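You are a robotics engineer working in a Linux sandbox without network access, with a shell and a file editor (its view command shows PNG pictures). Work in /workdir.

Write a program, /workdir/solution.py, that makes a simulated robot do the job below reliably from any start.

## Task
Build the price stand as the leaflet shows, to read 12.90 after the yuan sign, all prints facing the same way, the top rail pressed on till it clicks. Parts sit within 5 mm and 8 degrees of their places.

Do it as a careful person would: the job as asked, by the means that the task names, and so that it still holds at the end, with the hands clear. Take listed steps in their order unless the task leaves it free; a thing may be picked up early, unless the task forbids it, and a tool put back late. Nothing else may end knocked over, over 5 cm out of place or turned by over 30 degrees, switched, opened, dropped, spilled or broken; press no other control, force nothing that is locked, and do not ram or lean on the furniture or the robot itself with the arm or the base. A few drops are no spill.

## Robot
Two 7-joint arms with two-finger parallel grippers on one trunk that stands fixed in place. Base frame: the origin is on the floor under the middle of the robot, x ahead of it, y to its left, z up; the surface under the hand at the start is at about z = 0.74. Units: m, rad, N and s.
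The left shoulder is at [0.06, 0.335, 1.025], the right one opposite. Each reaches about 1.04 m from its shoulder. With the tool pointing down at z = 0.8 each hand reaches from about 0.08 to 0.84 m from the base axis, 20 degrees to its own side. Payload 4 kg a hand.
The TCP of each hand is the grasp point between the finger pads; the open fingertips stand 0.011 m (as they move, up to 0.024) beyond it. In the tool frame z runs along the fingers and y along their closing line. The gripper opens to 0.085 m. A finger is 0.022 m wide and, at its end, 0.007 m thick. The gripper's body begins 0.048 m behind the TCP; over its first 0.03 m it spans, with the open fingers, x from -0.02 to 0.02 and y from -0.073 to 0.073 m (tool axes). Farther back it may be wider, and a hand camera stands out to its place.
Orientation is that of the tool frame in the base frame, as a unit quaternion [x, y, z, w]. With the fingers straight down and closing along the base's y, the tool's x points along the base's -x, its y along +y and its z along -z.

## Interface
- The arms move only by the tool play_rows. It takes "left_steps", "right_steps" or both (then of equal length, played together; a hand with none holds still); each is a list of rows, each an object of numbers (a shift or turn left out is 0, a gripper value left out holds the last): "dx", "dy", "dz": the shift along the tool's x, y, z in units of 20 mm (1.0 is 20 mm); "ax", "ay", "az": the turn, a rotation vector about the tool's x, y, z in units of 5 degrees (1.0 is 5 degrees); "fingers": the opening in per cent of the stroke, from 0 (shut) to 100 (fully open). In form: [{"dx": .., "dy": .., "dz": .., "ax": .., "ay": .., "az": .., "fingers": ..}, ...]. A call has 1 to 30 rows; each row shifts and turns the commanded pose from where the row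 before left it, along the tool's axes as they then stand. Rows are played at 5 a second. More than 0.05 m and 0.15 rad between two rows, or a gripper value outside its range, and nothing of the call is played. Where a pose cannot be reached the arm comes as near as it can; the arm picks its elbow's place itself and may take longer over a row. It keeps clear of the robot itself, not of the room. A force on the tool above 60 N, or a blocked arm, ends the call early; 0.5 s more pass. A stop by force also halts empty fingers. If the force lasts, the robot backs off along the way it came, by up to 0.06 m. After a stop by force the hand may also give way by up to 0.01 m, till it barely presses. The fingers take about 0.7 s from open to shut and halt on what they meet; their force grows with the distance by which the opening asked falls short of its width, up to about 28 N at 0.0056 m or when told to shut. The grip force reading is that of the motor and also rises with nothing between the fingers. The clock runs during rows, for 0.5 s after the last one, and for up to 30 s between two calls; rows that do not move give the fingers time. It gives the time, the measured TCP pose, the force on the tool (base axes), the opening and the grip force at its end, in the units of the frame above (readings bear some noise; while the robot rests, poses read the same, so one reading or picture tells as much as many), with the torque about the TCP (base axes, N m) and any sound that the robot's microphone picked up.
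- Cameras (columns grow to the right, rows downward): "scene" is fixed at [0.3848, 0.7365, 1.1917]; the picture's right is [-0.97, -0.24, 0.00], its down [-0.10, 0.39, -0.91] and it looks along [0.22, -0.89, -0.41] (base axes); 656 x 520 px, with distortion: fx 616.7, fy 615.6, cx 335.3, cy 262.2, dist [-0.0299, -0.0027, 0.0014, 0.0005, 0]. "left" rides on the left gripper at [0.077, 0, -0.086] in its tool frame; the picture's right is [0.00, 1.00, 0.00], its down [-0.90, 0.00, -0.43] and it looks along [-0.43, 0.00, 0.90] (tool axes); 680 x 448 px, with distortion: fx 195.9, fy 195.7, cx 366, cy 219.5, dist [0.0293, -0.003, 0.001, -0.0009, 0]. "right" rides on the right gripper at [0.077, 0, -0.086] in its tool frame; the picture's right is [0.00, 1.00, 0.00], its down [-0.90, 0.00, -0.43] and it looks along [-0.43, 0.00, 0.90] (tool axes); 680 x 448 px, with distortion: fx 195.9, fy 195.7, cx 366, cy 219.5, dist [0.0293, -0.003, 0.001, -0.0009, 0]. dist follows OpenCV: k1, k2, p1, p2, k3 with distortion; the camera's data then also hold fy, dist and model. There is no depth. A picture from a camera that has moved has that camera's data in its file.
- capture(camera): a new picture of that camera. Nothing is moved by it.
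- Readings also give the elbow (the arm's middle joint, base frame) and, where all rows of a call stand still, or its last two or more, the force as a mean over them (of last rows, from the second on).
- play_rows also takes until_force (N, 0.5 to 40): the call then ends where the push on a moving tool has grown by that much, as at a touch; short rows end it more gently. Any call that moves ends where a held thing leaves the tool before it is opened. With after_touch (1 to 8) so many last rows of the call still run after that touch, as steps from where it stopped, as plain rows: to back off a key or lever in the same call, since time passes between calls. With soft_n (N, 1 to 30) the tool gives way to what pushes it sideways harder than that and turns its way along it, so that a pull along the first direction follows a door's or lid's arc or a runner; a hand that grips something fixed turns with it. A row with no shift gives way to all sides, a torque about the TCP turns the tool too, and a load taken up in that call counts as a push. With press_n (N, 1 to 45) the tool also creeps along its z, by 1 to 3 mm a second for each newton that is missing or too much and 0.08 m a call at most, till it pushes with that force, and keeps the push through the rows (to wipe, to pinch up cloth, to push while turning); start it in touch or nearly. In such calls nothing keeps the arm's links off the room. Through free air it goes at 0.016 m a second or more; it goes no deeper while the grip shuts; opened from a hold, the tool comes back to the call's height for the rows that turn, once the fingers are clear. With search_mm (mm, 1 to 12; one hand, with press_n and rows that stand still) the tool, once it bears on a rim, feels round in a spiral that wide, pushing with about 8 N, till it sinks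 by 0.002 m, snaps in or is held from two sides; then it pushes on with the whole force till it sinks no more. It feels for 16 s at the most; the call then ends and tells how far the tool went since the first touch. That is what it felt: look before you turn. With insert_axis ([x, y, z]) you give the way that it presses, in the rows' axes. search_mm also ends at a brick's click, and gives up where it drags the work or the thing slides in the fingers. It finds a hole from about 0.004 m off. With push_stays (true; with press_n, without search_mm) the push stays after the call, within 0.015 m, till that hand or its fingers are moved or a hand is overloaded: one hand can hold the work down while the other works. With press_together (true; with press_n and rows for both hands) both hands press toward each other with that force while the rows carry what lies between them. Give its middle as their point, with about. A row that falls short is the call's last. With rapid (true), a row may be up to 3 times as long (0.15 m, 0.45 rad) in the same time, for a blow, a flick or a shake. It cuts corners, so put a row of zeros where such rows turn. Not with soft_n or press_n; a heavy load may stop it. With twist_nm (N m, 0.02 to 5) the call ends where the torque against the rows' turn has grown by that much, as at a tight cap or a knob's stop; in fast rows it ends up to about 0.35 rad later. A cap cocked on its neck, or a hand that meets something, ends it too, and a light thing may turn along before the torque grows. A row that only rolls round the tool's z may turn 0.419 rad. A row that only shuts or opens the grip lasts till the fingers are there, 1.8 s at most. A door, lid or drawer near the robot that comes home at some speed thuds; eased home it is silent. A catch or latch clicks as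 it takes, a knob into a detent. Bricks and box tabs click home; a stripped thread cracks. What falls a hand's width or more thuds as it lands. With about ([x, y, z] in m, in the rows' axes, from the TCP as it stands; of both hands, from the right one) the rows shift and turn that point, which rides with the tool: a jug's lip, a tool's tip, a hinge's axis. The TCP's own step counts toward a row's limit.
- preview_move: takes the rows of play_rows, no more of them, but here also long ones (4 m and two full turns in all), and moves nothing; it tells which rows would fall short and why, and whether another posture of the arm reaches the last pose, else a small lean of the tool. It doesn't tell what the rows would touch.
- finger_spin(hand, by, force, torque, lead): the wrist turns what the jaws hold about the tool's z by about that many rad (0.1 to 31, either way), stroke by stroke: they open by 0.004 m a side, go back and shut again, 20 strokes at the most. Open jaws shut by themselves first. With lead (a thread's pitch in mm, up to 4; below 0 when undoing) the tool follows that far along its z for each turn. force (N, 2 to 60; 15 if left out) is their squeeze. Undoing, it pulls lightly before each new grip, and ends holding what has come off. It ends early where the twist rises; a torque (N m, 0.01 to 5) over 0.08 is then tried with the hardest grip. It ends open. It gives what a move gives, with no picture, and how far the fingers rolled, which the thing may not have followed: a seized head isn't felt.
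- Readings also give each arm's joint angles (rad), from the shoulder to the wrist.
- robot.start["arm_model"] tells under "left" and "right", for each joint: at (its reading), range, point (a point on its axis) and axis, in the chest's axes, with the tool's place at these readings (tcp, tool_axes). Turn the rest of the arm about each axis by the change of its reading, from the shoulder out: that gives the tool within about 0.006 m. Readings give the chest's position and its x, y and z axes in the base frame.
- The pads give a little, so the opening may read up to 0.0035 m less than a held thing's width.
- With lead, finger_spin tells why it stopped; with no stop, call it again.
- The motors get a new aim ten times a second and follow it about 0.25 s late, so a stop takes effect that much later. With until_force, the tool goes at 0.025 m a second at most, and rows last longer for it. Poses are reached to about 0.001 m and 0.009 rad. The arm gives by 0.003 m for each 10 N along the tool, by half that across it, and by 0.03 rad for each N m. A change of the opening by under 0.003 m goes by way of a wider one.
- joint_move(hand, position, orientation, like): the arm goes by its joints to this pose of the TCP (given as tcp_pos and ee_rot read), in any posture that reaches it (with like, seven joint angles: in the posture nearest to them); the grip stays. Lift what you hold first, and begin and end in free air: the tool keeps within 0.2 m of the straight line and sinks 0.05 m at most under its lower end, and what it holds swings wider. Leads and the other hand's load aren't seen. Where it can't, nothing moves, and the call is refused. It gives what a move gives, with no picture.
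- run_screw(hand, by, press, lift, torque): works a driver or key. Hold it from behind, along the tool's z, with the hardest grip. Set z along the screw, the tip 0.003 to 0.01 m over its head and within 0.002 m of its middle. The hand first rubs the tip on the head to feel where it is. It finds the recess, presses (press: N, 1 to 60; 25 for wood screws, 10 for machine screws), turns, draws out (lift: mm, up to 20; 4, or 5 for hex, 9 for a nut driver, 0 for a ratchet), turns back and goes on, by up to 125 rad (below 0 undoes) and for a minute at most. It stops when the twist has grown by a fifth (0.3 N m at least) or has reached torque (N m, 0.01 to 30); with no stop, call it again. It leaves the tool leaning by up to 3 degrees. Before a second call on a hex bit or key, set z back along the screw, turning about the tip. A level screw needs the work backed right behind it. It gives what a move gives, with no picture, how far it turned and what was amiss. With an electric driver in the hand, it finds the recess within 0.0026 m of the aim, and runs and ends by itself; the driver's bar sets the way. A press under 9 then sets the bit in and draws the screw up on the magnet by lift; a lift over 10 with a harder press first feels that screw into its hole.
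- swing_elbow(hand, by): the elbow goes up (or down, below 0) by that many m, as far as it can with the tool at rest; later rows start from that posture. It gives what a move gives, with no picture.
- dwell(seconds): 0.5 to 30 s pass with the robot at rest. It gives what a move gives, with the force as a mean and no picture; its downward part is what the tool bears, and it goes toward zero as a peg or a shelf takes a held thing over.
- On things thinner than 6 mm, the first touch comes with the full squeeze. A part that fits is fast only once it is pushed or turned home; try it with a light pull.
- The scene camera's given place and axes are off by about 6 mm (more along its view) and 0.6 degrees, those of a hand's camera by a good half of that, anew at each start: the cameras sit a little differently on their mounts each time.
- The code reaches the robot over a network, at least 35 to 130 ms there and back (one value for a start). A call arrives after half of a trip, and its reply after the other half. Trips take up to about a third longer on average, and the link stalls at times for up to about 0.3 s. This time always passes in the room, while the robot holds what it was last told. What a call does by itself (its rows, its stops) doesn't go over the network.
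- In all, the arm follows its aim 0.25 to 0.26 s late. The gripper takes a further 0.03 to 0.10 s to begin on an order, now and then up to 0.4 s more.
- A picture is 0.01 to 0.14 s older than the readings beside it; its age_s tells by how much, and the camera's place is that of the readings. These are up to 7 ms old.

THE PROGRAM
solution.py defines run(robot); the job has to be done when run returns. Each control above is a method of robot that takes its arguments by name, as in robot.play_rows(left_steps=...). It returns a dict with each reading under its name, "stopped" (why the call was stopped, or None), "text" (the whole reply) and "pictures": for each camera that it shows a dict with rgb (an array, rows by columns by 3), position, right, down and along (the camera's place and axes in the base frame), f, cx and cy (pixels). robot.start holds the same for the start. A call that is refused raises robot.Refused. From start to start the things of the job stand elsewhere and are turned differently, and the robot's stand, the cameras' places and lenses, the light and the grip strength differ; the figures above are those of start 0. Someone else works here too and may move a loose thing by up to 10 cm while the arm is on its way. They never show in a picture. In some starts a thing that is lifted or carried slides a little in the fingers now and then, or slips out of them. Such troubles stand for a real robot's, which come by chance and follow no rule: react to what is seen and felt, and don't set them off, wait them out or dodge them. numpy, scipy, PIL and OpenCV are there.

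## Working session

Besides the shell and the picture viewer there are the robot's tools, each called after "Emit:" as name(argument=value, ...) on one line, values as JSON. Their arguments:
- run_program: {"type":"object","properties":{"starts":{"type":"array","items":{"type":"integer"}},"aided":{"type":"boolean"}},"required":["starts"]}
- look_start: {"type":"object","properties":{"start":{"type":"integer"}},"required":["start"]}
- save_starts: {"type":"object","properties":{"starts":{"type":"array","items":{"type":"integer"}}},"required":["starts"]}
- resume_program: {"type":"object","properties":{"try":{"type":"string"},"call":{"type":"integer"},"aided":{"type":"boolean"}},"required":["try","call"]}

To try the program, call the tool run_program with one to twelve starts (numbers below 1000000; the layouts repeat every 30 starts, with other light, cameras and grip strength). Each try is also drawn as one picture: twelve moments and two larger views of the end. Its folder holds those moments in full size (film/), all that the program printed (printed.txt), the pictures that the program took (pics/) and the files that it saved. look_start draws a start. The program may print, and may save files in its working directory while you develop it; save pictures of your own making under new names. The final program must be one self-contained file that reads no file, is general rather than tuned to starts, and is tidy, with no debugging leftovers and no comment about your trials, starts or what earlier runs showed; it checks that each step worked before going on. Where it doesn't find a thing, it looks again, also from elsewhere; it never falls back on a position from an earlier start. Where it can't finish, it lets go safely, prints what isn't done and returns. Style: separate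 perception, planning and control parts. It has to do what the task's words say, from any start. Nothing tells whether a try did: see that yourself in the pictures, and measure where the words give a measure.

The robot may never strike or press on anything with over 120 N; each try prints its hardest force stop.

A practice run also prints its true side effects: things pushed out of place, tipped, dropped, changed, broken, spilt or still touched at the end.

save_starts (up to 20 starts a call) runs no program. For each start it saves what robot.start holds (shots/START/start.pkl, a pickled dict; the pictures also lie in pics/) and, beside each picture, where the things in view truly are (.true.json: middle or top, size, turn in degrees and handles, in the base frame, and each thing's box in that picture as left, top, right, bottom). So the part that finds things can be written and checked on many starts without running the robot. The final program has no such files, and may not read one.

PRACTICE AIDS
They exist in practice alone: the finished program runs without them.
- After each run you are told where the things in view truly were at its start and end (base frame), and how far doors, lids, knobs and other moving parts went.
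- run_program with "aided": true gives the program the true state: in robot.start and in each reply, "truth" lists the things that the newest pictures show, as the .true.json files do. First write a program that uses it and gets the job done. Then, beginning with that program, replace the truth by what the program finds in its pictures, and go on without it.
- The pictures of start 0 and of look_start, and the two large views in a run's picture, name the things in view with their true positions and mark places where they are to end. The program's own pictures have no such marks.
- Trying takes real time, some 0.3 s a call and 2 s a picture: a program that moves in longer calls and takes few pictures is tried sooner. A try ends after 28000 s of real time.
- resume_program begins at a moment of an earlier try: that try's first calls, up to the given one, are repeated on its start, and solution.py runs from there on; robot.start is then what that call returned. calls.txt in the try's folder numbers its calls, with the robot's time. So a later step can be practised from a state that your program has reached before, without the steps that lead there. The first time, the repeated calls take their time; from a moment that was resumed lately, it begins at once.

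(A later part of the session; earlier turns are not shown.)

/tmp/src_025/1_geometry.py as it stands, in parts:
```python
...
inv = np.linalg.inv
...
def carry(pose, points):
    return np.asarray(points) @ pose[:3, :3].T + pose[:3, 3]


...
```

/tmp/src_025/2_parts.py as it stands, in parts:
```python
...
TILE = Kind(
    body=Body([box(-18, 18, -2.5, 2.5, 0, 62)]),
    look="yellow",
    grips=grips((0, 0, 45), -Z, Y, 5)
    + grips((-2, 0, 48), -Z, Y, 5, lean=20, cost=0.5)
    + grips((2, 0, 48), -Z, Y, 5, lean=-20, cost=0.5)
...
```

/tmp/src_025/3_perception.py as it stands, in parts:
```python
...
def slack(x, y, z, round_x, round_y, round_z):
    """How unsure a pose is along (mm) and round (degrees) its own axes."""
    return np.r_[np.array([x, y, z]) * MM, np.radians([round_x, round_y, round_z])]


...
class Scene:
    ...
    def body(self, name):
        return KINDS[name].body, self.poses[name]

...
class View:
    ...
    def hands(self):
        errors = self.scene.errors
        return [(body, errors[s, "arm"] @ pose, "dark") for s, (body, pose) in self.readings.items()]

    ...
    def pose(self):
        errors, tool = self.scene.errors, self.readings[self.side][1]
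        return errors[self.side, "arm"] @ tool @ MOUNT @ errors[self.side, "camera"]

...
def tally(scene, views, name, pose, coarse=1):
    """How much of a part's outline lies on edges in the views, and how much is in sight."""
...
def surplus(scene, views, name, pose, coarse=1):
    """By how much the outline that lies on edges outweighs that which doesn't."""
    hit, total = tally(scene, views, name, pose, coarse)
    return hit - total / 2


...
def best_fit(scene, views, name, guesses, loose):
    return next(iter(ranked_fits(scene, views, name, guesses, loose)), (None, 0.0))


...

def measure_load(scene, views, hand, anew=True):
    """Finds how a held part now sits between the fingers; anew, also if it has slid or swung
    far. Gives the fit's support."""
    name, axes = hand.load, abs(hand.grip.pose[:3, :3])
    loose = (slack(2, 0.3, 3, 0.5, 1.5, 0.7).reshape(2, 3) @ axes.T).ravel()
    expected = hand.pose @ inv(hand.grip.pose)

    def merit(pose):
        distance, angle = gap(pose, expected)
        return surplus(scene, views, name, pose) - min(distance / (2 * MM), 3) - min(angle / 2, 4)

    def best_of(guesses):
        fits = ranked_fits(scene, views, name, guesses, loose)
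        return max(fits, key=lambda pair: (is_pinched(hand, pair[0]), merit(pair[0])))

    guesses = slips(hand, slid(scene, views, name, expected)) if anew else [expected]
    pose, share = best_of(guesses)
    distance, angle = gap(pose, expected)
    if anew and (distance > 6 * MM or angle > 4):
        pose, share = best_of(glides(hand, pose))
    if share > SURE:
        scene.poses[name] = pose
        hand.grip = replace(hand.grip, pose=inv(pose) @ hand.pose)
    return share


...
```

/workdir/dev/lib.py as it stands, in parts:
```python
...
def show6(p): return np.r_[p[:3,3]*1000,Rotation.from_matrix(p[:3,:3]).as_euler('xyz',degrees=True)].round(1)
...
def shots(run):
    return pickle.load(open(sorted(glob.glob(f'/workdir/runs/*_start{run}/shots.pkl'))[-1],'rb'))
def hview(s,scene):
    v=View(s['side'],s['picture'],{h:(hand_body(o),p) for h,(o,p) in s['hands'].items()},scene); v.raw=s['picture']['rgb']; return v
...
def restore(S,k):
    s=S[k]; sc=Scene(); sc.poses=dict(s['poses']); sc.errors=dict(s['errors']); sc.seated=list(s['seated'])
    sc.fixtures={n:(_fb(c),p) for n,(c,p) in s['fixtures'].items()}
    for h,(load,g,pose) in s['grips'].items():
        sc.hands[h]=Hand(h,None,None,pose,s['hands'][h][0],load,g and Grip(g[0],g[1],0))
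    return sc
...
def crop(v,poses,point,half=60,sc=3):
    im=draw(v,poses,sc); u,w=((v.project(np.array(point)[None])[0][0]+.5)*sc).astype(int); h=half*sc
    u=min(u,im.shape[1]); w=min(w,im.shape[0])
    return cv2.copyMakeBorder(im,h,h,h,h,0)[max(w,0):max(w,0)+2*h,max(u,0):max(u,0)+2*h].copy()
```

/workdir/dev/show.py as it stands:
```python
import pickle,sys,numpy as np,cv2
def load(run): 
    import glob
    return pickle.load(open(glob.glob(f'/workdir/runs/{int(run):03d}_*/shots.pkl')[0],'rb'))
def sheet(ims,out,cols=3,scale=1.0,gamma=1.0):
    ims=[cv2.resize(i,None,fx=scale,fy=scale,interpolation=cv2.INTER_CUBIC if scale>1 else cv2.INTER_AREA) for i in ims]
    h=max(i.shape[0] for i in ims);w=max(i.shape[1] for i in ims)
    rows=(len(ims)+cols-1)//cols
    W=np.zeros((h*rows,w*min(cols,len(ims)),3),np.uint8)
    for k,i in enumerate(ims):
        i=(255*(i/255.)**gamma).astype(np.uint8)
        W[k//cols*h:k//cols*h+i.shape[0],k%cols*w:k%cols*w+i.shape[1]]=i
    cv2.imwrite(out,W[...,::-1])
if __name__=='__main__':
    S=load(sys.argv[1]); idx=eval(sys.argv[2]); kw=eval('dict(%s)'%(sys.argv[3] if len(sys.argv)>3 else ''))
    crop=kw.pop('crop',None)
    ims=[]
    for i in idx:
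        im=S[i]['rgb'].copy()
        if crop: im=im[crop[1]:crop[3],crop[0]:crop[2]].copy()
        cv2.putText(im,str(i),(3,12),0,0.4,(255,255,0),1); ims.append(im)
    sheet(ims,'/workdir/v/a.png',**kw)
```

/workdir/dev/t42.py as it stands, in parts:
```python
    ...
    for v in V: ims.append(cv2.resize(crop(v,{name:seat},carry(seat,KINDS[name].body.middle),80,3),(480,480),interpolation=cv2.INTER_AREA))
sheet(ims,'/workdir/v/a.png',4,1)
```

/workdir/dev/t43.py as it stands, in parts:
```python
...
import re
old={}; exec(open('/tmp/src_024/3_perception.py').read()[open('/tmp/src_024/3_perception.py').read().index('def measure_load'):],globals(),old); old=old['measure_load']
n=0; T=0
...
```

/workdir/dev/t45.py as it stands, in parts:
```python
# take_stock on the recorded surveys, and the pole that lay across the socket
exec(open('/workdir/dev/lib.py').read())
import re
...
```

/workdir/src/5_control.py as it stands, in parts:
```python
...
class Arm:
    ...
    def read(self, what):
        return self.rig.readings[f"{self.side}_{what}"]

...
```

```bash
cd /workdir && awk '/do_step  tile 0/{p=1} /do_step  top rail/{p=0} p' runs/028_start436/log.txt | grep -vE "confirm (foot|cass)|torque" | cut -c1-200 | tr -s ' '; echo; awk '/do_step  top rail/{p=1} /BIAS/{p=0} p' runs/028_start434/log.txt | grep -E "close_on|load| go" | cut -c1-200 | tr -s ' '
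```

```text
 248.1 do_step tile 0
 248.1 take_hold tile 0
 251.7 go right [ 624. -142. 856. -0. -0. 91.] j67 [ 65. -96.] ey -0.1828
 251.7 confirm tile 0 [39] sup 0.65 moved (0.8 -1.1 0.0|0.0 0.0 -0.2) 
 251.7 close_on right tile 0 grasp(right w5 o25 (0.0 0.0 69.3|180.0 0.0 0.0))
 258.5 . play_ right {'until_force': 5} [ 621.3 -142.5 814.8] 0.0248 [-0.7, -0.3, -0.1] []
 259.7 . play_ right {} [ 622.7 -142.9 815. ] 0.0051 [2.8, -0.6, 0.2] []
 261.1 insert right
 266.7 go right [533. 15. 988. -1. -0. 176.] j67 [ 82. -40.] ey -0.166
 266.7 load tile 0 [40, 41] sup 0.54 slid (13.4 -0.2 13.7|0.2 0.5 -0.3) off seat (16.6 -2.5 79.5|0.7 0.8 -0.1)
 266.7 SETBACK the tile 0 has shifted in the fingers
 273.5 insert right
 276.1 go right [519. 18. 975. -2. -1. 176.] j67 [ 79. -41.] ey -0.165
 276.1 load tile 0 [42, 43] sup 0.60 slid (1.0 -0.2 1.0|0.2 0.4 -0.3) off seat (0.8 1.1 67.7|0.1 0.5 0.1)
 283.4 load tile 0 [44, 45] sup 0.53 slid (0.5 0.0 1.3|-0.2 0.2 -0.1) off seat (-2.4 1.3 54.7|-1.3 -2.1 -1.4)
 288.5 load tile 0 [46, 47] sup 0.56 slid (-0.5 -0.1 3.8|0.2 -0.1 -0.2) off seat (-3.5 1.6 53.4|-1.0 -1.9 -0.8)
 293.6 load tile 0 [48, 49] sup 0.51 slid (0.1 0.1 4.4|-0.2 0.1 0.1) off seat (0.4 0.7 51.6|-0.2 -0.6 1.2)
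 300.3 . play_ right {'until_force': 4} [528.1 10.9 930.2] 0.0048 [9.6, -0.2, 45.3] []
 317.0 . play_ right {'press_n': 5.0, 'search_mm': 4} [527.3 5.8 933.9] 0.0048 [2.7, 4.2, 4.4] ['the right went: [-0.0007, -0.0048, 0.0038]']
 321.7 . play_ right {'press_n': 5.0} [529.2 8.8 932.8] 0.0048 [1.4, 1.7, 4.8] []
 321.7 load tile 0 [50, 51] sup 0.60 slid (-2.7 -0.1 40.8|-0.1 4.8 -0.2) off seat (-0.8 -2.4 82.2|-1.3 7.0 0.3)
 328.0 . play_ right {'press_n': 2} [528.2 8.6 933.6] 0.0048 [1.2, 2.0, 3.1] []
 329.0 SETBACK the tile 0 didn't go in
 330.5 insert right
 332.7 go right [529. 12. 916. 1. -2. 178.] j67 [ 66. -38.] ey -0.1718
 332.7 load tile 0 [52, 53] sup 0.52 slid (1.2 -0.1 -1.9|0.0 -0.3 -0.1) off seat (7.0 -2.4 79.1|2.5 -0.7 -0.2)
 336.2 SETBACK the right arm fell short
 337.8 free_itself right
 338.9 go FAILED right (360.0 -370.0 1000.0|-180.0 0.0 90.0) at (529.3 14.5 923.4|179.2 -3.0 -2.0) [0.672, 0.724, 0.033, 1.201, 0.023, 1.183, -0.689]
 349.0 insert right
 354.1 go right [527. 16. 919. -1. -2. 178.] j67 [ 69. -34.] ey -0.142
 354.1 load tile 0 [54, 55] sup 0.64 slid (-2.2 0.0 -23.1|-0.1 0.6 0.3) off seat (2.7 0.1 46.7|0.7 1.4 0.8)
 364.2 load tile 0 [56, 57] sup 0.62 slid (1.2 0.0 -1.1|0.0 0.4 0.1) off seat (4.5 0.3 45.6|0.7 0.8 0.9)
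 366.4 load tile 0 [58, 59] sup 0.62 slid (0.7 0.0 -0.9|-0.1 0.2 0.2) off seat (3.8 -0.2 44.7|0.7 1.4 0.9)
 369.5 load tile 0 [60, 61] sup 0.58 slid (-0.1 0.0 -0.9|-0.1 -0.0 0.0) off seat (2.1 -0.5 45.2|0.2 0.9 -0.1)
 372.1 . play_ right {'until_force': 4} [517.6 19.1 930.3] 0.0048 [1.5, 0.5, 0.4] []
 373.9 . play_ right {'press_n': 5} [518.3 19.4 929.4] 0.0048 [2.5, 0.0, 4.0] []
 390.6 . play_ right {'press_n': 5.0, 'search_mm': 4} [521. 22.1 927.8] 0.0048 [0.3, -1.5, 5.1] ['the right went: [0.0026, 0.0025, -0.0016]']
 395.2 . play_ right {'press_n': 5.0} [521.1 22. 927.9] 0.0048 [0.8, -1.2, 4.3] []
 395.2 load tile 0 [62, 63] sup 0.62 slid (0.3 -0.0 4.0|0.1 0.0 -0.0) off seat (4.9 3.2 47.8|-0.0 -0.1 -0.3)
 397.8 . play_ right {'press_n': 2} [521. 22.1 928.2] 0.0048 [0.2, -2.1, 1.8] []
 398.7 SETBACK the tile 0 didn't go in
 400.3 set_down right 
 405.8 go left [ 360. 370. 1000. 0. -0. 90.] j67 [64. 97.] ey 0.343
 411.0 go right [ 450. -180. 792. -6. -3. 115.] j67 [ 33. -75.] ey -0.1532
 412.8 . play_ right {'until_force': 3} [ 449.7 -178.7 783.9] 0.0048 [-0.1, 0.0, 0.8] []
 415.5 find_again tile 0
 419.4 go right [ 599. -160. 908. 0. -0. 90.] j67 [ 70. -92.] ey -0.1708
 423.0 go right [ 311. -160. 908. 0. -0. 90.] j67 [ 45. -112.] ey -0.248
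 428.2 go right [ 388. -65. 911. -8. 13. -150.] j67 [74. -4.] ey -0.1832
 428.2 study tile 0 (443.1 -166.6 740.1|-1.0 0.4 -64.5)
 431.5 go right [ 370. -108. 833. -8. 13. -150.] j67 [57. 0.] ey -0.1786
 433.5 go right [ 409. -255. 833. 0. 15. 180.] j67 [56. 0.] ey -0.2564
 440.2 go right [ 424. -235. 859. -26. -15. -30.] j67 [47. 73.] ey -0.2201
 440.2 way round tile 0 [67, 68, 69] (444.0 -167.2 740.2|-0.5 -0.8 -64.6) lead 2.1 sup 0.82
 440.2 take_hold tile 0
 446.8 go left [418. 193. 896. -30. 0. 180.] j67 [45. 29.] ey 0.3753
 456.0 go right [ 444. -165. 850. -1. 0. 115.] j67 [ 45. -69.] ey -0.178
 456.0 confirm tile 0 [70] sup 0.77 moved (0.4 -0.5 -0.0|0.1 0.0 -0.5) 
 456.0 close_on right tile 0 grasp(right w5 o25 (0.0 0.0 69.3|180.0 0.0 0.0))
 459.2 . play_ right {'until_force': 5} [ 445.6 -168.2 809.9] 0.0246 [0.9, 0.1, 0.5] []
 460.4 . play_ right {} [ 445.7 -168.3 809.8] 0.0047 [-0.9, 0.0, -0.8] []
 461.8 insert right
 465.6 go right [532. 20. 990. -3. -1. 175.] j67 [ 84. -37.] ey -0.1354
 465.6 load tile 0 [71, 72] sup 0.47 slid (0.3 0.0 1.7|-0.0 0.9 0.1) off seat (-2.2 -0.6 69.9|-0.9 -0.2 -2.3)
 473.0 load tile 0 [73, 74] sup 0.62 slid (-1.2 -0.0 -0.2|0.0 -0.5 0.0) off seat (-0.8 -0.0 48.7|0.0 -0.4 -0.3)
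 475.2 load tile 0 [75, 76] sup 0.61 slid (-0.1 0.0 0.1|0.0 -0.2 0.0) off seat (-0.3 0.3 47.4|-0.1 -0.1 0.2)
 477.4 . play_ right {'until_force': 4} [535.2 18.1 956.4] 0.0047 [-0.3, 0.7, 0.2] []
 482.0 . play_ right {'press_n': 5.0} [536.6 17.8 919.1] 0.0047 [1.8, -0.8, 5.0] []
 484.6 check_seat tile 0 [77, 78] sup 0.71 off seat (0.5 0.2 0.1|1.8 -0.6 -0.5) home 

 252.7 go right [ 506. -198. 920. 21. 36. 180.] j67 [101. -2.] ey -0.332
 258.5 go right [ 360. -370. 1000. -0. -0. -90.] j67 [65. 96.] ey -0.3423
 262.2 go left [ 693. -42. 815. 9. -24. -161.] j67 [ 53. -56.] ey 0.0413
 262.2 close_on left top rail grasp(left w38 o58 (0.0 -8.7 37.8|180.0 -25.0 90.0))
 271.3 go left [477. -24. 979. -19. -17. 132.] j67 [33. 14.] ey 0.2491
 275.0 go right [ 514. -210. 855. 42. 0. -150.] j67 [50. 68.] ey -0.4502
 275.0 load top rail [47, 48] sup 0.92 slid (-0.2 -1.2 0.5|-3.8 -0.1 0.1) off seat (-0.9 -2.9 32.7|-2.6 -0.8 0.7)
 281.4 load top rail [49, 50] sup 0.90 slid (-0.2 0.2 -0.7|2.1 -0.0 -0.1) off seat (-0.9 -0.5 11.4|2.9 -0.2 0.5)
 282.6 load top rail [51, 52] sup 0.90 slid (0.1 -0.0 0.4|-1.5 0.1 -0.0) off seat (-0.2 -0.4 12.6|-1.6 0.0 0.1)
 286.7 load top rail [53, 54] sup 0.88 slid (0.1 0.1 -0.3|1.0 -0.0 0.1) off seat (-0.3 -0.3 12.3|1.3 -0.2 0.0)
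```

```bash
cd /workdir && cat > dev/t48.py <<'E'
exec(open('/workdir/dev/lib.py').read())
S=shots(436); ims=[]
old={}; t=open('/tmp/src_024/3_perception.py').read(); exec(t[t.index('def measure_load'):],globals(),old); old=old['measure_load']
for k in (40,42,48,50):
    sc=restore(S,k); V=[hview(S[j],sc) for j in (k,k+1)]; h=sc.hands['right']; p0=sc.poses['tile 0']
    nominal=h.pose@inv(S[40]['grips']['right'][1][0])
    for f in (old,measure_load):
        s2=restore(S,k); V2=[hview(S[j],s2) for j in (k,k+1)]; s=f(s2,V2,s2.hands['right']); p=s2.poses['tile 0']
        print(k,'%.2f'%s,show6(inv(nominal)@p),'surplus %.1f'%surplus(s2,V2,'tile 0',p),[np.round(tally(s2,[v],'tile 0',p)) for v in V2])
    q,s=best_fit(sc,V,'tile 0',[nominal],slack(2,.3,3,.5,1.5,.7)); print('   nominal %.2f'%s,show6(inv(nominal)@q),'surplus %.1f'%surplus(sc,V,'tile 0',q),[np.round(tally(sc,[v],'tile 0',q)) for v in V])
    if k in(40,48):
        for v in V:
            for pp in (q,p): ims.append(crop(v,{'tile 0':pp},carry(nominal,TILE.body.middle),65,3))
sheet(ims,'/workdir/v/a.png',4,1)
E
OMP_NUM_THREADS=1 python3 dev/t48.py
```

```text
40 0.44 [ 3.5 -0.1  9.8  0.1  0.5 -0.1] surplus 1.0 [array([21., 41.]), array([0., 0.])]
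40 0.53 [13.4 -0.2 13.6  0.2  0.5 -0.3] surplus 5.7 [array([28., 45.]), array([0., 0.])]
   nominal 0.35 [ 0.8 -0.   1.6 -0.1 -0.1 -0. ] surplus -2.8 [array([16., 37.]), array([0., 0.])]
42 0.60 [14.4 -0.4 14.7  0.4  0.9 -0.6] surplus 9.1 [array([31., 45.]), array([0., 0.])]
42 0.60 [14.4 -0.4 14.7  0.4  0.9 -0.6] surplus 9.1 [array([31., 45.]), array([0., 0.])]
   nominal 0.60 [ 0.8 -0.   2.7  0.1 -0.1  0.1] surplus 10.4 [array([20., 37.]), array([19., 19.])]
48 0.54 [15.8 -0.4 25.7  0.3  1.6 -0.8] surplus 6.3 [array([30., 41.]), array([0., 5.])]
48 0.55 [16.6 -0.4 26.6  0.3  2.  -0.8] surplus 6.7 [array([30., 44.]), array([0., 3.])]
   nominal 0.36 [-1.4  0.1  0.2 -0.3 -0.3  0.3] surplus -2.3 [array([12., 24.]), array([ 4., 12.])]
50 0.56 [13.9 -0.5 35.5  0.3  1.3 -1. ] surplus 7.4 [array([34., 46.]), array([0., 6.])]
50 0.60 [12.6 -0.7 64.9  0.1  5.8 -1.1] surplus 10.1 [array([38., 55.]), array([0., 0.])]
   nominal 0.31 [-1.2 -0.2 -3.6  0.3 -0.2 -0.2] surplus -5.6 [array([13., 29.]), array([ 3., 15.])]
```

View /workdir/v/a.png

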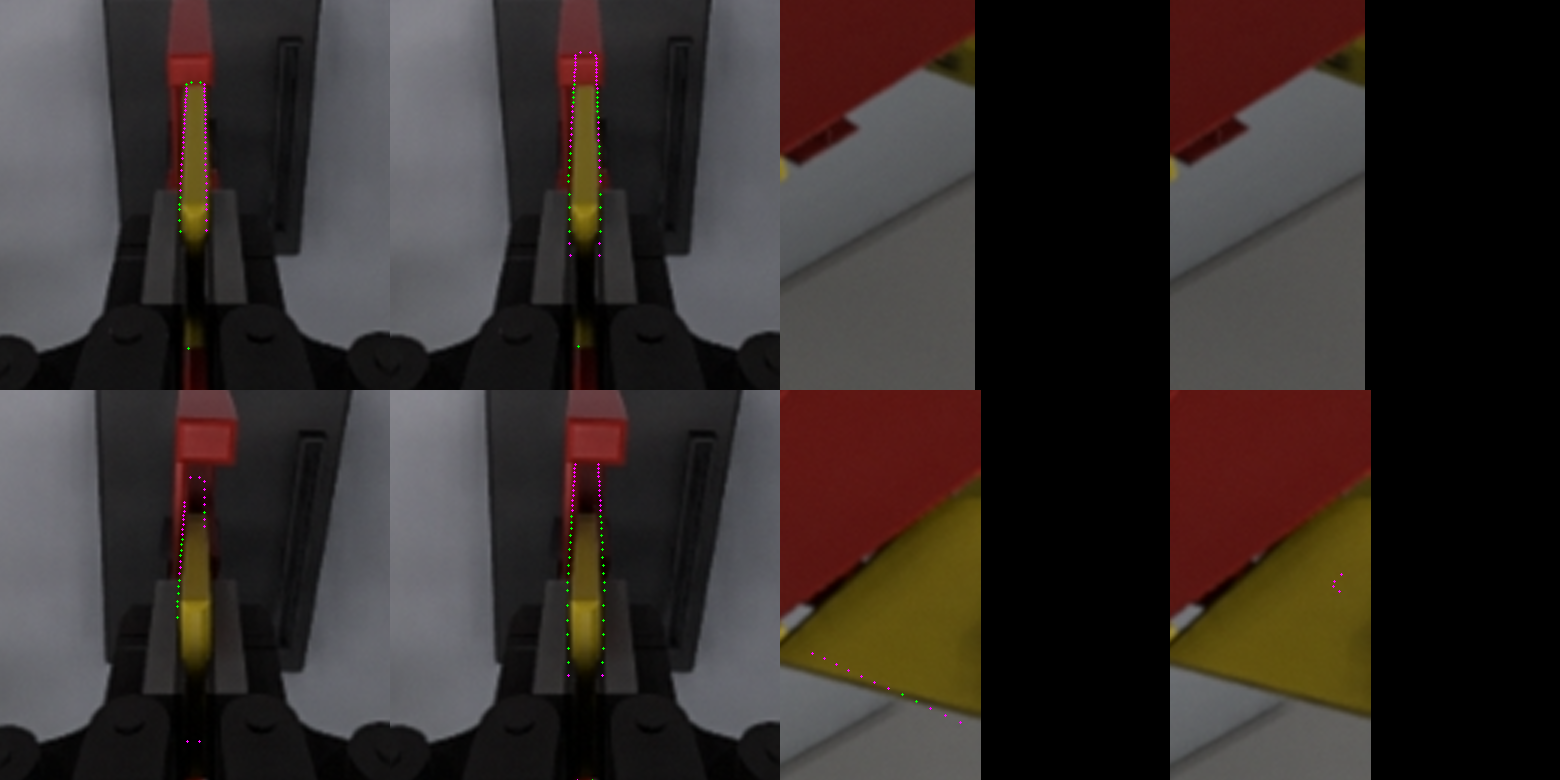

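```bash
cd /workdir && wc -l src/* && grep -n "^def \|^class \|^    def " src/3_perception.py && sed -n '/^def measure_load/,$p' src/3_perception.py
```

```text
   214 src/1_geometry.py
   328 src/2_parts.py
   756 src/3_perception.py
   510 src/4_planning.py
   257 src/5_control.py
   458 src/6_job.py
  2523 total
16:def slack(x, y, z, round_x, round_y, round_z):
27:def level(rgb, look):
34:def strength(rgb, look):
42:def sample(image, pixels):
48:class Hand:
59:class Scene:
62:    def __init__(self):
73:    def floor(self):
77:    def body(self, name):
80:    def middle(self, name):
83:    def is_oriented(self, name):
86:    def bodies(self, but=(), changed=None):
93:    def seat(self, name):
98:    def nearest_seat(self, name, pose):
103:    def seating(self, name):
114:    def aligned(self, name, pose):
118:    def move(self, name, pose):
128:    def forget(self, name):
134:class Relief:
139:    def __init__(self, bodies, floor=TABLE, margin=15 * MM):
148:    def _cells(self, points):
152:    def under(self, points):
157:class View:
160:    def __init__(self, side, picture, hands, scene):
172:    def _table_colour(rgb):
178:    def hands(self):
183:    def pose(self):
187:    def project(self, points, border=2):
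201:    def evidence(self, look):
218:    def screen(self, look, bodies):
234:class ColourField:
237:    def __init__(self, look, views, bodies):
240:    def __call__(self, points):
249:def probes(kind, rest, rng, count=56):
265:def search(kind, views, bodies, area, count, fallen=False):
297:def footprints(body, poses):
304:def footholds(kind, bodies, area, fallen, rng, count=60000):
313:def seed_states(field, solid, spots, rng, count=2000):
323:def climb(rate, states, steps, size, count, rng, brood=24):
338:def apart(points, distance, count):
347:def outline(view, kind, pose, others):
375:def in_the_way(bodies, eye, sight):
383:def match_edges(view, kind, pose, others, reach):
413:def leverage(pose, points, normals):
419:def fit(scene, views, guesses, reaches, calibrate=False):
451:def tally(scene, views, name, pose, coarse=1):
462:def support(scene, views, name, pose, coarse=1):
468:def surplus(scene, views, name, pose, coarse=1):
474:def slid(scene, views, name, pose):
485:def is_gone(scene, views, name, pose):
491:def is_there(scene, views, name, pose):
496:def is_one_sided(scene, views, name, pose):
506:def print_match(scene, views, kind, pose, but):
529:def ranked_fits(scene, views, name, guesses, loose, coarse=1):
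537:def best_fit(scene, views, name, guesses, loose):
541:def locate(scene, views, name, guesses, area):
561:def has_room(body, pose, others):
568:def sunk(body, pose):
573:def right_way_round(scene, views, name, pose, before=EYE, trust=0.0, upright=False):
587:def unmoved(scene, views, name, pose):
598:def is_upright(pose):
602:def leanings(name, pose):
607:def resting_slack(name, pose):
615:def read_tiles(scene, views):
632:def take_stock(scene, views):
663:def find_leaflet(scene, views):
676:def stock_area(scene, name):
687:def stood(name, pose):
694:def _add_fixtures(scene):
701:def _refit_all(scene, views, reaches):
708:def measure_load(scene, views, hand, anew=True):
715:    def merit(pose):
719:    def best_of(guesses):
734:def is_pinched(hand, pose):
741:def slips(hand, pose):
749:def glides(hand, pose):
def measure_load(scene, views, hand, anew=True):
    """Finds how a held part now sits between the fingers; anew, also if it has slid or swung
    far. Gives the fit's support."""
    name, axes = hand.load, abs(hand.grip.pose[:3, :3])
    loose = (slack(2, 0.3, 3, 0.5, 1.5, 0.7).reshape(2, 3) @ axes.T).ravel()
    expected = hand.pose @ inv(hand.grip.pose)

    def merit(pose):
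        distance, angle = gap(pose, expected)
        return surplus(scene, views, name, pose) - min(distance / (2 * MM), 3) - min(angle / 2, 4)

    def best_of(guesses):
        fits = ranked_fits(scene, views, name, guesses, loose)
        return max(fits, key=lambda pair: (is_pinched(hand, pair[0]), merit(pair[0])))

    guesses = slips(hand, slid(scene, views, name, expected)) if anew else [expected]
    pose, share = best_of(guesses)
    distance, angle = gap(pose, expected)
    if anew and (distance > 6 * MM or angle > 4):
        pose, share = best_of(glides(hand, pose))
    if share > SURE:
        scene.poses[name] = pose
        hand.grip = replace(hand.grip, pose=inv(pose) @ hand.pose)
    return share


def is_pinched(hand, pose):
    """Whether a hand's load would be between the pads at a pose."""
    x, z = np.mgrid[-9:10:3, -30:0:3].reshape(2, -1) * MM
    pad = np.c_[x, np.full(len(x), hand.opening / 2), z + finger_reach(hand.opening)]
    return KINDS[hand.load].body.distance(carry(inv(pose) @ hand.pose, pad)).min() < 3 * MM


def slips(hand, pose):
    """A held part's pose, and those to which it may slide or swing between the pads."""
    down = -hand.pose[2, :3] * [1, 0, 1]
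    moves = [shift(*down * depth * MM) for depth in (0, -12, -6, 6, 12, 19)]
    moves += [about(15 * MM * Z, turn("y", angle)) for angle in (-30, -18, -8, 8, 18, 30)]
    return [hand.pose @ move @ inv(hand.pose) @ pose for move in moves]


def glides(hand, pose):
    """Poses of a held part that share one of its long edges with a given pose, or nearly."""
    closing, middle = hand.grip.pose[:3, 1], KINDS[hand.load].body.middle
    swings = [about(middle, twist(np.r_[0, 0, 0, closing * angle])) for angle in (0, -0.08, 0.08)]
    ways = [axis for axis in (X, Y, Z) if abs(axis @ closing) < 0.5]
    steps = [shift(*way * step * MM) for way in ways for step in range(-30, 31, 5)]
    poses = [pose @ step @ swing for step in steps for swing in swings]
    return [pose, *(other for other in poses if is_pinched(hand, other))]
```

```bash
cd /workdir && cat src/6_job.py
```

```text
# ======================================================================================
# The job
# ======================================================================================

STEPS = ("foot", *SEATS)
PRICE_TILES = [name for name in STEPS if name in TILES]


class Scout:
    """Takes the cameras to where they are needed, and keeps the scene true to what they see."""

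    def __init__(self, rig):
        self.rig, self.scene, self.arms = rig, rig.scene, rig.arms
        self.posts = {}  # for each hand, from where it last watched the stand

    def survey(self, second_round):
        """Views of the whole table by both hands, as far as they can get to their poses."""
        views = []
        for side, arm in self.arms.items():
            arm.other.park()
            for pose in survey_poses(side, second_round):
                with suppress(Setback):
                    if not arm.hand.load and arm.go(pose, STROKE):
                        views += self.rig.look(arm)
        return views

    def look_round(self, target, distance, count, but=()):
        """Views of a point from several sides, by the nearer hand as far as it can."""
        free = [arm for arm in self.arms.values() if not arm.hand.load]
        free.sort(key=lambda arm: norm(arm.pose[:3, 3] - target) - 2 * SIDE[arm.side] * target[1])
        views = []
        for arm in [arm for arm in free for _ in range(count)]:
            merit = fresh_angle(views, target)
            with suppress(Setback):
                arm.go_first(viewpoints(self.scene, arm.hand, target, distance, merit, but), opening=0)
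                views += self.rig.look(arm)
            if len(views) == count:
                break
        return views

    def find_everything(self):
        scene, views = self.scene, self.survey(False)
        for attempt in range(3):
            missing = take_stock(scene, views)
            for arm in self.arms.values():
                arm.update()
            if not missing:
                return
            views += self.survey(True) if attempt == 0 else []
            for name in [name for name in missing if name in scene.poses][:3]:
                views += self.look_round(scene.middle(name), 0.2, 2, but=[name])
        raise Setback(f"not found: {', '.join(missing)}")

    def find_again(self, name):
        """Looks for a part that fell or was moved: near its last place, then everywhere."""
        scene, kind, last = self.scene, KINDS[name], self.scene.lost[name]
        for arm in self.arms.values():
            if arm.hand.load:
                arm.park()
        near = np.r_[carry(last, kind.body.middle)[:2], TABLE + 0.03]
        area = np.repeat(near[:2], 2) + [-0.3, 0.3, -0.3, 0.3]
        usual = [last] + ([scene.seat(name)] if is_in_turn(scene, name) else [])
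        usual += [scene.fixtures[f"holder of {name}"][1]] if name in HOLDERS else []
        views, tried = [], []
        for attempt in range(3):
            views += self.survey(attempt == 2) if attempt else self.look_round(near, 0.27, 3)
            found = locate(scene, views, name, usual, TABLE_AREA if attempt else area)
            for pose, share in found[:2]:
                middle = carry(pose, kind.body.middle)
                if share > 0.25 and all(norm(middle - other) > 0.01 for other in tried):
                    tried.append(middle)
                    if self.study(name, pose):
                        return
        raise Setback(f"the {name} isn't to be seen")

    def find_lost(self):
        for name in sorted(self.scene.lost, key=list(KINDS).index):
            self.find_again(name)

    def study(self, name, rough):
        """Looks closely at where a part seems to be. Says whether it is there."""
        scene, kind = self.scene, KINDS[name]
        before = (scene.lost | scene.poses)[name]
        scene.move(name, rough)
        middle = scene.middle(name)
        views = self.look_round(middle, 0.14 + 0.7 * kind.body.radius, 3, but=[name])
        scene.forget(name)
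        area = np.repeat(middle[:2], 2) + [-0.08, 0.08, -0.08, 0.08]
        for pose, _ in locate(scene, views, name, [rough], area)[:1]:
            if (same := unmoved(scene, views, name, pose)) is not None:
                pose, lead = same, np.inf
            else:
                pose, lead = right_way_round(scene, views, name, pose, before, kind.trust)
            seen = support(scene, views, name, pose) > 0.5
            if seen and not is_one_sided(scene, views, name, pose):
                scene.move(name, pose)
                scene.leads[name] = lead
                return True
        scene.move(name, before)
        scene.forget(name)
        return False

    def confirm(self, views, name, loose, anew=False):
        """Refits a part at rest; if it has moved, it counts as lost."""
        scene, before = self.scene, self.scene.poses[name]
        guess = slid(scene, views, name, before) if anew else before
        pose, share = best_fit(scene, views, name, [guess], loose)
        distance, angle = gap(pose, before)
        if share < SURE and name in scene.seated[1:] and not is_gone(scene, views, name, before):
            return
        if share < SURE or distance > 5 * MM or angle > 6:
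            scene.forget(name)
            raise Setback(f"the {name} isn't where it was")
        scene.move(name, pose)

    def check_seat(self, views, name):
        """Finds where a part has come to rest that was left in its seat."""
        scene = self.scene
        seat = scene.nearest_seat(name, scene.poses[name])
        guesses = [scene.poses[name], *leanings(name, seat)]
        pose, share = best_fit(scene, views, name, guesses, SEATED)
        if share < SURE:
            scene.forget(name)
            raise Setback(f"the {name} isn't to be seen in its seat")
        scene.move(name, pose)

    def inspect(self):
        """Looks round the finished stand. Gives the parts that are seen not to be in place."""
        scene, amiss = self.scene, []
        views = self.look_round(scene.middle("cassette"), 0.25, 3, but=KINDS)
        for name in STEPS:
            loose = resting_slack(name, EYE) if name == "foot" else SEATED
            guesses = leanings(name, scene.poses[name])
            scene.move(name, best_fit(scene, views, name, guesses, loose)[0])
            gone = is_gone(scene, views, name, scene.poses[name])
            if gone or (name in SEATS and scene.seating(name) == "out"):
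                amiss.append(name)
        return amiss

    def watch_stand(self, arm):
        """Puts a hand where its camera sees the stand while the other works on it."""
        post = inv(self.scene.poses["foot"]) @ arm.pose
        if arm.side not in self.posts or gap(post, self.posts[arm.side])[0] > 0.015:
            arm.go_first(watch_posts(self.scene, arm.hand), opening=0)
            self.posts[arm.side] = inv(self.scene.poses["foot"]) @ arm.pose

    def show(self, arm):
        """Shows the held part's hidden face to the other camera, to see which way up it is."""
        scene, hand, name = self.scene, arm.hand, arm.hand.load
        arm.go_first(showings(scene, hand))
        facing = 8 * arm.pose[:3, 2]
        poses = viewpoints(scene, arm.other.hand, scene.middle(name), 0.19, lambda ways: ways @ facing, [name])
        arm.other.go_first(poses, opening=0)
        views = self.rig.look(arm, arm.other)
        measure_load(scene, views, hand)
        pose, trust = scene.poses[name], KINDS[name].trust + scene.leads[name]
        pose, scene.leads[name] = right_way_round(scene, views, name, pose, pose, trust)
        hand.grip = replace(hand.grip, pose=inv(pose) @ arm.pose)
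        arm.update()
        arm.other.park()


class Builder:
    """Goes through the leaflet's steps."""

    def __init__(self, robot):
        self.scene = Scene()
        self.rig = Rig(robot, self.scene)
        self.scout = Scout(self.rig)
        self.arms = self.rig.arms
        self.tamps = dict.fromkeys(SEATS, 0)
        self.misses = {name: [] for name in KINDS}  # tool poses at which a grip has failed
        self.dragged = {name: [] for name in KINDS}  # directions in which a part was drawn
        self.pulls = 0

    # ---- Handling ----

    def holder_of(self, name):
        return next((arm for arm in self.arms.values() if arm.hand.load == name), None)

    def is_latched(self, name):
        return name == "top rail" and self.rig.heard_click

    def is_unlatched(self, name):
        return name == "top rail" and not self.rig.heard_click

    def take_hold(self, name, extra=lambda tool: 0.0):
        """Grips a part at rest, if it can be in another way than those that have failed. Gives
        the arm that holds it and the grasp."""
        scene, misses = self.scene, self.misses[name]

        def doubt(tool):
            return extra(tool) + sum(norm(tool - miss) < 0.5 for miss in misses)

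        for number, grasp in zip(range(8), grasps(scene, name, doubt)):
            arm, tool = self.arms[grasp.side], grasp.tool(scene.poses[name])
            seats = is_in_turn(scene, name) and seat_options(scene, arm.side, name, grasp.grip)
            if seats and number == 0:
                self.scout.watch_stand(arm.other)
            else:
                arm.other.park()
            if arm.go_past(tool @ shift(z=-grasp.approach), grasp.opening):
                break
        else:
            misses.append(EYE)
            scene.forget(name)
            raise Setback(f"there is no free grip on the {name}")
        try:
            loose = 0.3 * resting_slack(name, scene.poses[name])
            self.scout.confirm(self.rig.look(arm), name, loose, anew=True)
            arm.close_on(name, grasp)
        except Setback:
            misses.append(tool)
            scene.forget(name)
            raise
        misses.clear()
        return arm, grasp

    def pick_up(self, name):
        arm, grasp = self.take_hold(name)
        if grasp.approach > 1.2 * APPROACH:
            arm.back_off(grasp.approach, step=0.008)
        else:
            arm.lift(30 * MM)
        return arm

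    def drag(self, name):
        """Draws a part that can't be gripped into the open. Says whether there was a way."""
        scene = self.scene
        for side, tool, way, back in itertools.islice(drags(scene, name, self.dragged[name]), 6):
            arm = self.arms[side]
            arm.other.park()
            if arm.go_past(tool @ shift(z=-back), opening=0):
                self.misses[name].clear()
                self.dragged[name].append(unit(way))
                scene.move(name, shift(*way) @ scene.poses[name])
                scene.forget(name)
                if not arm.follow([tool @ shift(z=-15 * MM)], until_force=3):
                    arm.follow([tool @ shift(z=5 * MM)], step=0.002, until_force=2)
                    arm.wipe(4, way)
                arm.back_off(back)
                return True
        return False

    def set_down(self, arm, zones):
        """Puts the held part on the open table."""
        name, stands = arm.hand.load, can_stand(self.scene, arm.hand.load)
        arm.other.park()
        places = free_places(self.scene, arm.hand, zones)
        tool = arm.go_first(places, lambda tool: shift(z=HOVER) @ tool)
        arm.follow([shift(z=-4 * MM) @ tool], step=0.002, until_force=3)
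        arm.let_go()
        if not stands:
            self.scene.forget(name)

    def hand_over(self, giver):
        """Passes a part held by its edges to the other hand, which takes it by the top."""
        scene, name, taker = self.scene, giver.hand.load, giver.other
        taker.park()
        if not scene.is_oriented(name):
            self.scout.show(giver)
        _, grasp = giver.go_first(meetings(scene, giver.hand), lambda meeting: meeting[0])
        waits = [grasp.tool(scene.poses[name]) @ shift(z=-back) for back in (0.08, 0.1, 0.12)]
        if not any(taker.go(wait, grasp.opening) for wait in waits):
            raise Setback("the hands can't meet", taker)
        measure_load(scene, self.rig.look(giver, taker), giver.hand)
        taker.follow([grasp.tool(scene.poses[name]) @ shift(z=-APPROACH)], step=0.015)
        measure_load(scene, self.rig.look(giver, taker), giver.hand)
        taker.close_on(name, grasp)
        giver.let_go(8 * MM)
        giver.back_off(30 * MM)
        giver.park()

    def line_up(self, arm):
        """Brings the held part just over its seat, by both cameras. Gives the seat's turn."""
        scene, hand, name = self.scene, arm.hand, arm.hand.load
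        twins = [twin for _, twin in seat_options(scene, arm.side, name, hand.grip)]
        twin = arm.go_first(twins, lambda twin: over_seat(scene, hand, twin, HOVER))
        self.scout.watch_stand(arm.other)
        for attempt in range(4):
            views = self.rig.look(arm, arm.other)
            self.scout.confirm(views, "foot", slack(2, 2, 0.5, 0.05, 0.05, 1), anew=attempt == 0)
            if SEATS[name][0] != "foot":
                self.scout.confirm(views, SEATS[name][0], slack(0.5, 0.5, 0.5, 0.5, 0.3, 1))
            measure_load(scene, views, hand, anew=attempt == 0)
            goal = over_seat(scene, hand, twin, 5 * MM)
            error, angle = (arm.pose - goal)[:3, 3], gap(arm.pose, goal)[1]
            if angle > 7 or norm(error[:2]) > 15 * MM:
                raise Setback(f"the {name} has shifted in the fingers")
            if norm(error[:2]) < 0.8 * MM and abs(error[2]) < 3 * MM and angle < 1:
                break
            arm.settle(goal)
        return twin

    def insert(self, arm):
        """Pushes the held part into its seat and lets go of it."""
        scene, hand, name = self.scene, arm.hand, arm.hand.load
        kind, twin = KINDS[name], self.line_up(arm)
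        mouth = over_seat(scene, hand, twin, 0)
        if arm.follow([shift(z=-5 * MM) @ mouth], step=0.002, until_force=4):
            arm.press(5, 6, soft_n=2)
        if arm.pose[2, 3] > mouth[2, 3] - 3 * MM or self.is_unlatched(name):
            arm.press(kind.push, 5, search_mm=4)
        arm.press(kind.push, int(8 + 300 * kind.depth), soft_n=2)
        if scene.seating(name) != "home" or self.is_unlatched(name):
            measure_load(scene, self.rig.look(arm, arm.other), hand)
        amiss = ("out", "high") if name == "top rail" else ("out",)
        if scene.seating(name) in amiss and not self.is_latched(name):
            arm.ease_off()
            arm.lift(15 * MM)
            raise Setback(f"the {name} didn't go in")
        arm.let_go()
        self.scout.check_seat(self.rig.look(arm, arm.other), name)

    def tamp(self, name):
        """Presses a part that stands in its seat home with the shut fingertips."""
        scene, kind = self.scene, KINDS[name]
        self.tamps[name] += 1
        side, tool = tamping_pose(scene, name)
        arm = self.arms[side]
        self.scout.watch_stand(arm.other)
        arm.go_first([shift(z=0.02) @ tool], opening=0)
        arm.settle(shift(z=4 * MM) @ tool)
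        arm.follow([shift(z=-3 * MM) @ tool], step=0.002, until_force=3)
        arm.press(kind.push * (1 + self.tamps[name] / 4), 15, soft_n=2)
        arm.ease_off()
        arm.back_off(APPROACH)
        self.scout.check_seat(self.rig.look(arm, arm.other), name)

    # ---- Steps ----

    def place_foot(self):
        """Works toward a free foot where both hands can build on it. Says whether it is so."""
        scene = self.scene
        way = pull_to_site(scene) if self.pulls < 3 and "pole" not in scene.seated else np.zeros(3)
        zones = building_zones(scene.poses["foot"], way)
        arm = self.holder_of("top rail")
        if "cassette" not in scene.seated and (arm or room([scene.body("top rail")], zones) < 5 * MM):
            self.set_down(arm or self.pick_up("top rail"), zones)
        elif way.any():
            arm, _ = self.take_hold("foot", lambda tool: -2 * abs(tool[:3, 1] @ unit(way)))
            self.pulls += 1
            centred = np.array([np.clip(way[0], -abs(way[1]), abs(way[1])), way[1], 0])
            foot, stops = scene.poses["foot"], [shift(*step) @ arm.pose for step in (centred, way)]
            arm.follow(stops, step=0.005, until_force=28)
            arm.let_go(20 * MM)
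            drawn, scene.poses["foot"] = stood("foot", scene.poses["foot"]), foot
            if not self.scout.study("foot", drawn):
                raise Setback("the foot isn't where it was drawn to")
        else:
            return True
        return False

    def fit_part(self, name):
        """Takes a part one stage nearer to its seat. Says whether it is seated."""
        scene, arm = self.scene, self.holder_of(name)
        if arm is None:
            state = scene.seating(name)
            proud = state == "high" or (state == "home" and self.is_unlatched(name))
            if proud and self.tamps[name] < 2:
                self.tamp(name)
                return False
            if state == "home" or self.is_latched(name):
                return True
            if is_upright(scene.poses[name]) and not scene.is_oriented(name):
                if not self.scout.study(name, scene.poses[name]):
                    raise Setback(f"the {name} isn't where it was")
            awkward = len(self.misses[name]) > 2 or not any(grasps(scene, name))
            if awkward and self.drag(name):
                return False
            arm, self.tamps[name] = self.pick_up(name), 0
        hopeful = arm.hand.setbacks < 4
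        if hopeful and seat_options(scene, arm.side, name, arm.hand.grip):
            self.insert(arm)
        elif hopeful and not can_stand(scene, name) and any(meetings(scene, arm.hand)):
            self.hand_over(arm)
        else:
            self.set_down(arm, building_zones(scene.poses["foot"], np.zeros(3)))
        return False

    def do_step(self, name):
        """Works on one of the leaflet's steps until it is done."""
        scene, reasons = self.scene, ["too many tries"]
        for _ in range(24):
            try:
                self.scout.find_lost()
                if self.place_foot() and (name == "foot" or self.fit_part(name)):
                    scene.seated.append(name)
                    scene.move(name, scene.poses[name])
                    return
            except Setback as setback:
                self.recover(setback)
                reasons.append(str(setback))
                if reasons[-5:] == 5 * reasons[-1:]:
                    break
        raise Setback(f"{name}: {reasons[-1]}")

    def recover(self, setback):
        """Lets things come to rest after a setback, and frees an arm that is stuck."""
        for hand in self.scene.hands.values():
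            hand.setbacks += 1
        with suppress(Setback):
            self.rig.call("dwell", seconds=1)
            if setback.stuck:
                setback.stuck.free_itself()

    def set_price(self):
        """Puts the tiles in. One that is out of reach waits till the others have made room."""
        for name in PRICE_TILES:
            try:
                self.do_step(name)
            except Setback:
                if self.holder_of(name):
                    raise
                self.scout.find_lost()
        for name in [name for name in PRICE_TILES if name not in self.scene.seated]:
            self.misses[name].clear()
            self.do_step(name)

    def build(self):
        for arm in self.arms.values():
            arm.home()
        self.scout.find_everything()
        for name in ("foot", "name plate", "pole", "cassette"):
            self.do_step(name)
        self.set_price()
        self.rig.heard_click = False
        for name in ("top rail", "star"):
            self.do_step(name)
        for name in self.scout.inspect():
            self.scene.seated.remove(name)
            if name not in CARDS:
                raise Setback(f"the {name} has left its seat")
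            self.scene.forget(name)
            self.do_step(name)
        if not self.is_latched("top rail"):
            raise Setback("the top rail wasn't heard to click")

    def stand_down(self):
        """Puts down what is still held and takes the hands away."""
        for arm in self.arms.values():
            with suppress(Setback):
                if arm.hand.load:
                    self.set_down(arm, [])
            with suppress(Setback):
                arm.park()


def run(robot):
    builder = Builder(robot)
    try:
        builder.build()
        print("The price stand is built.")
    except Setback as setback:
        left = [name for name in STEPS if name not in builder.scene.seated]
        print(f"Stopped ({setback}). Not done: {', '.join(left) or 'the last check'}.")
    finally:
        builder.stand_down()
```

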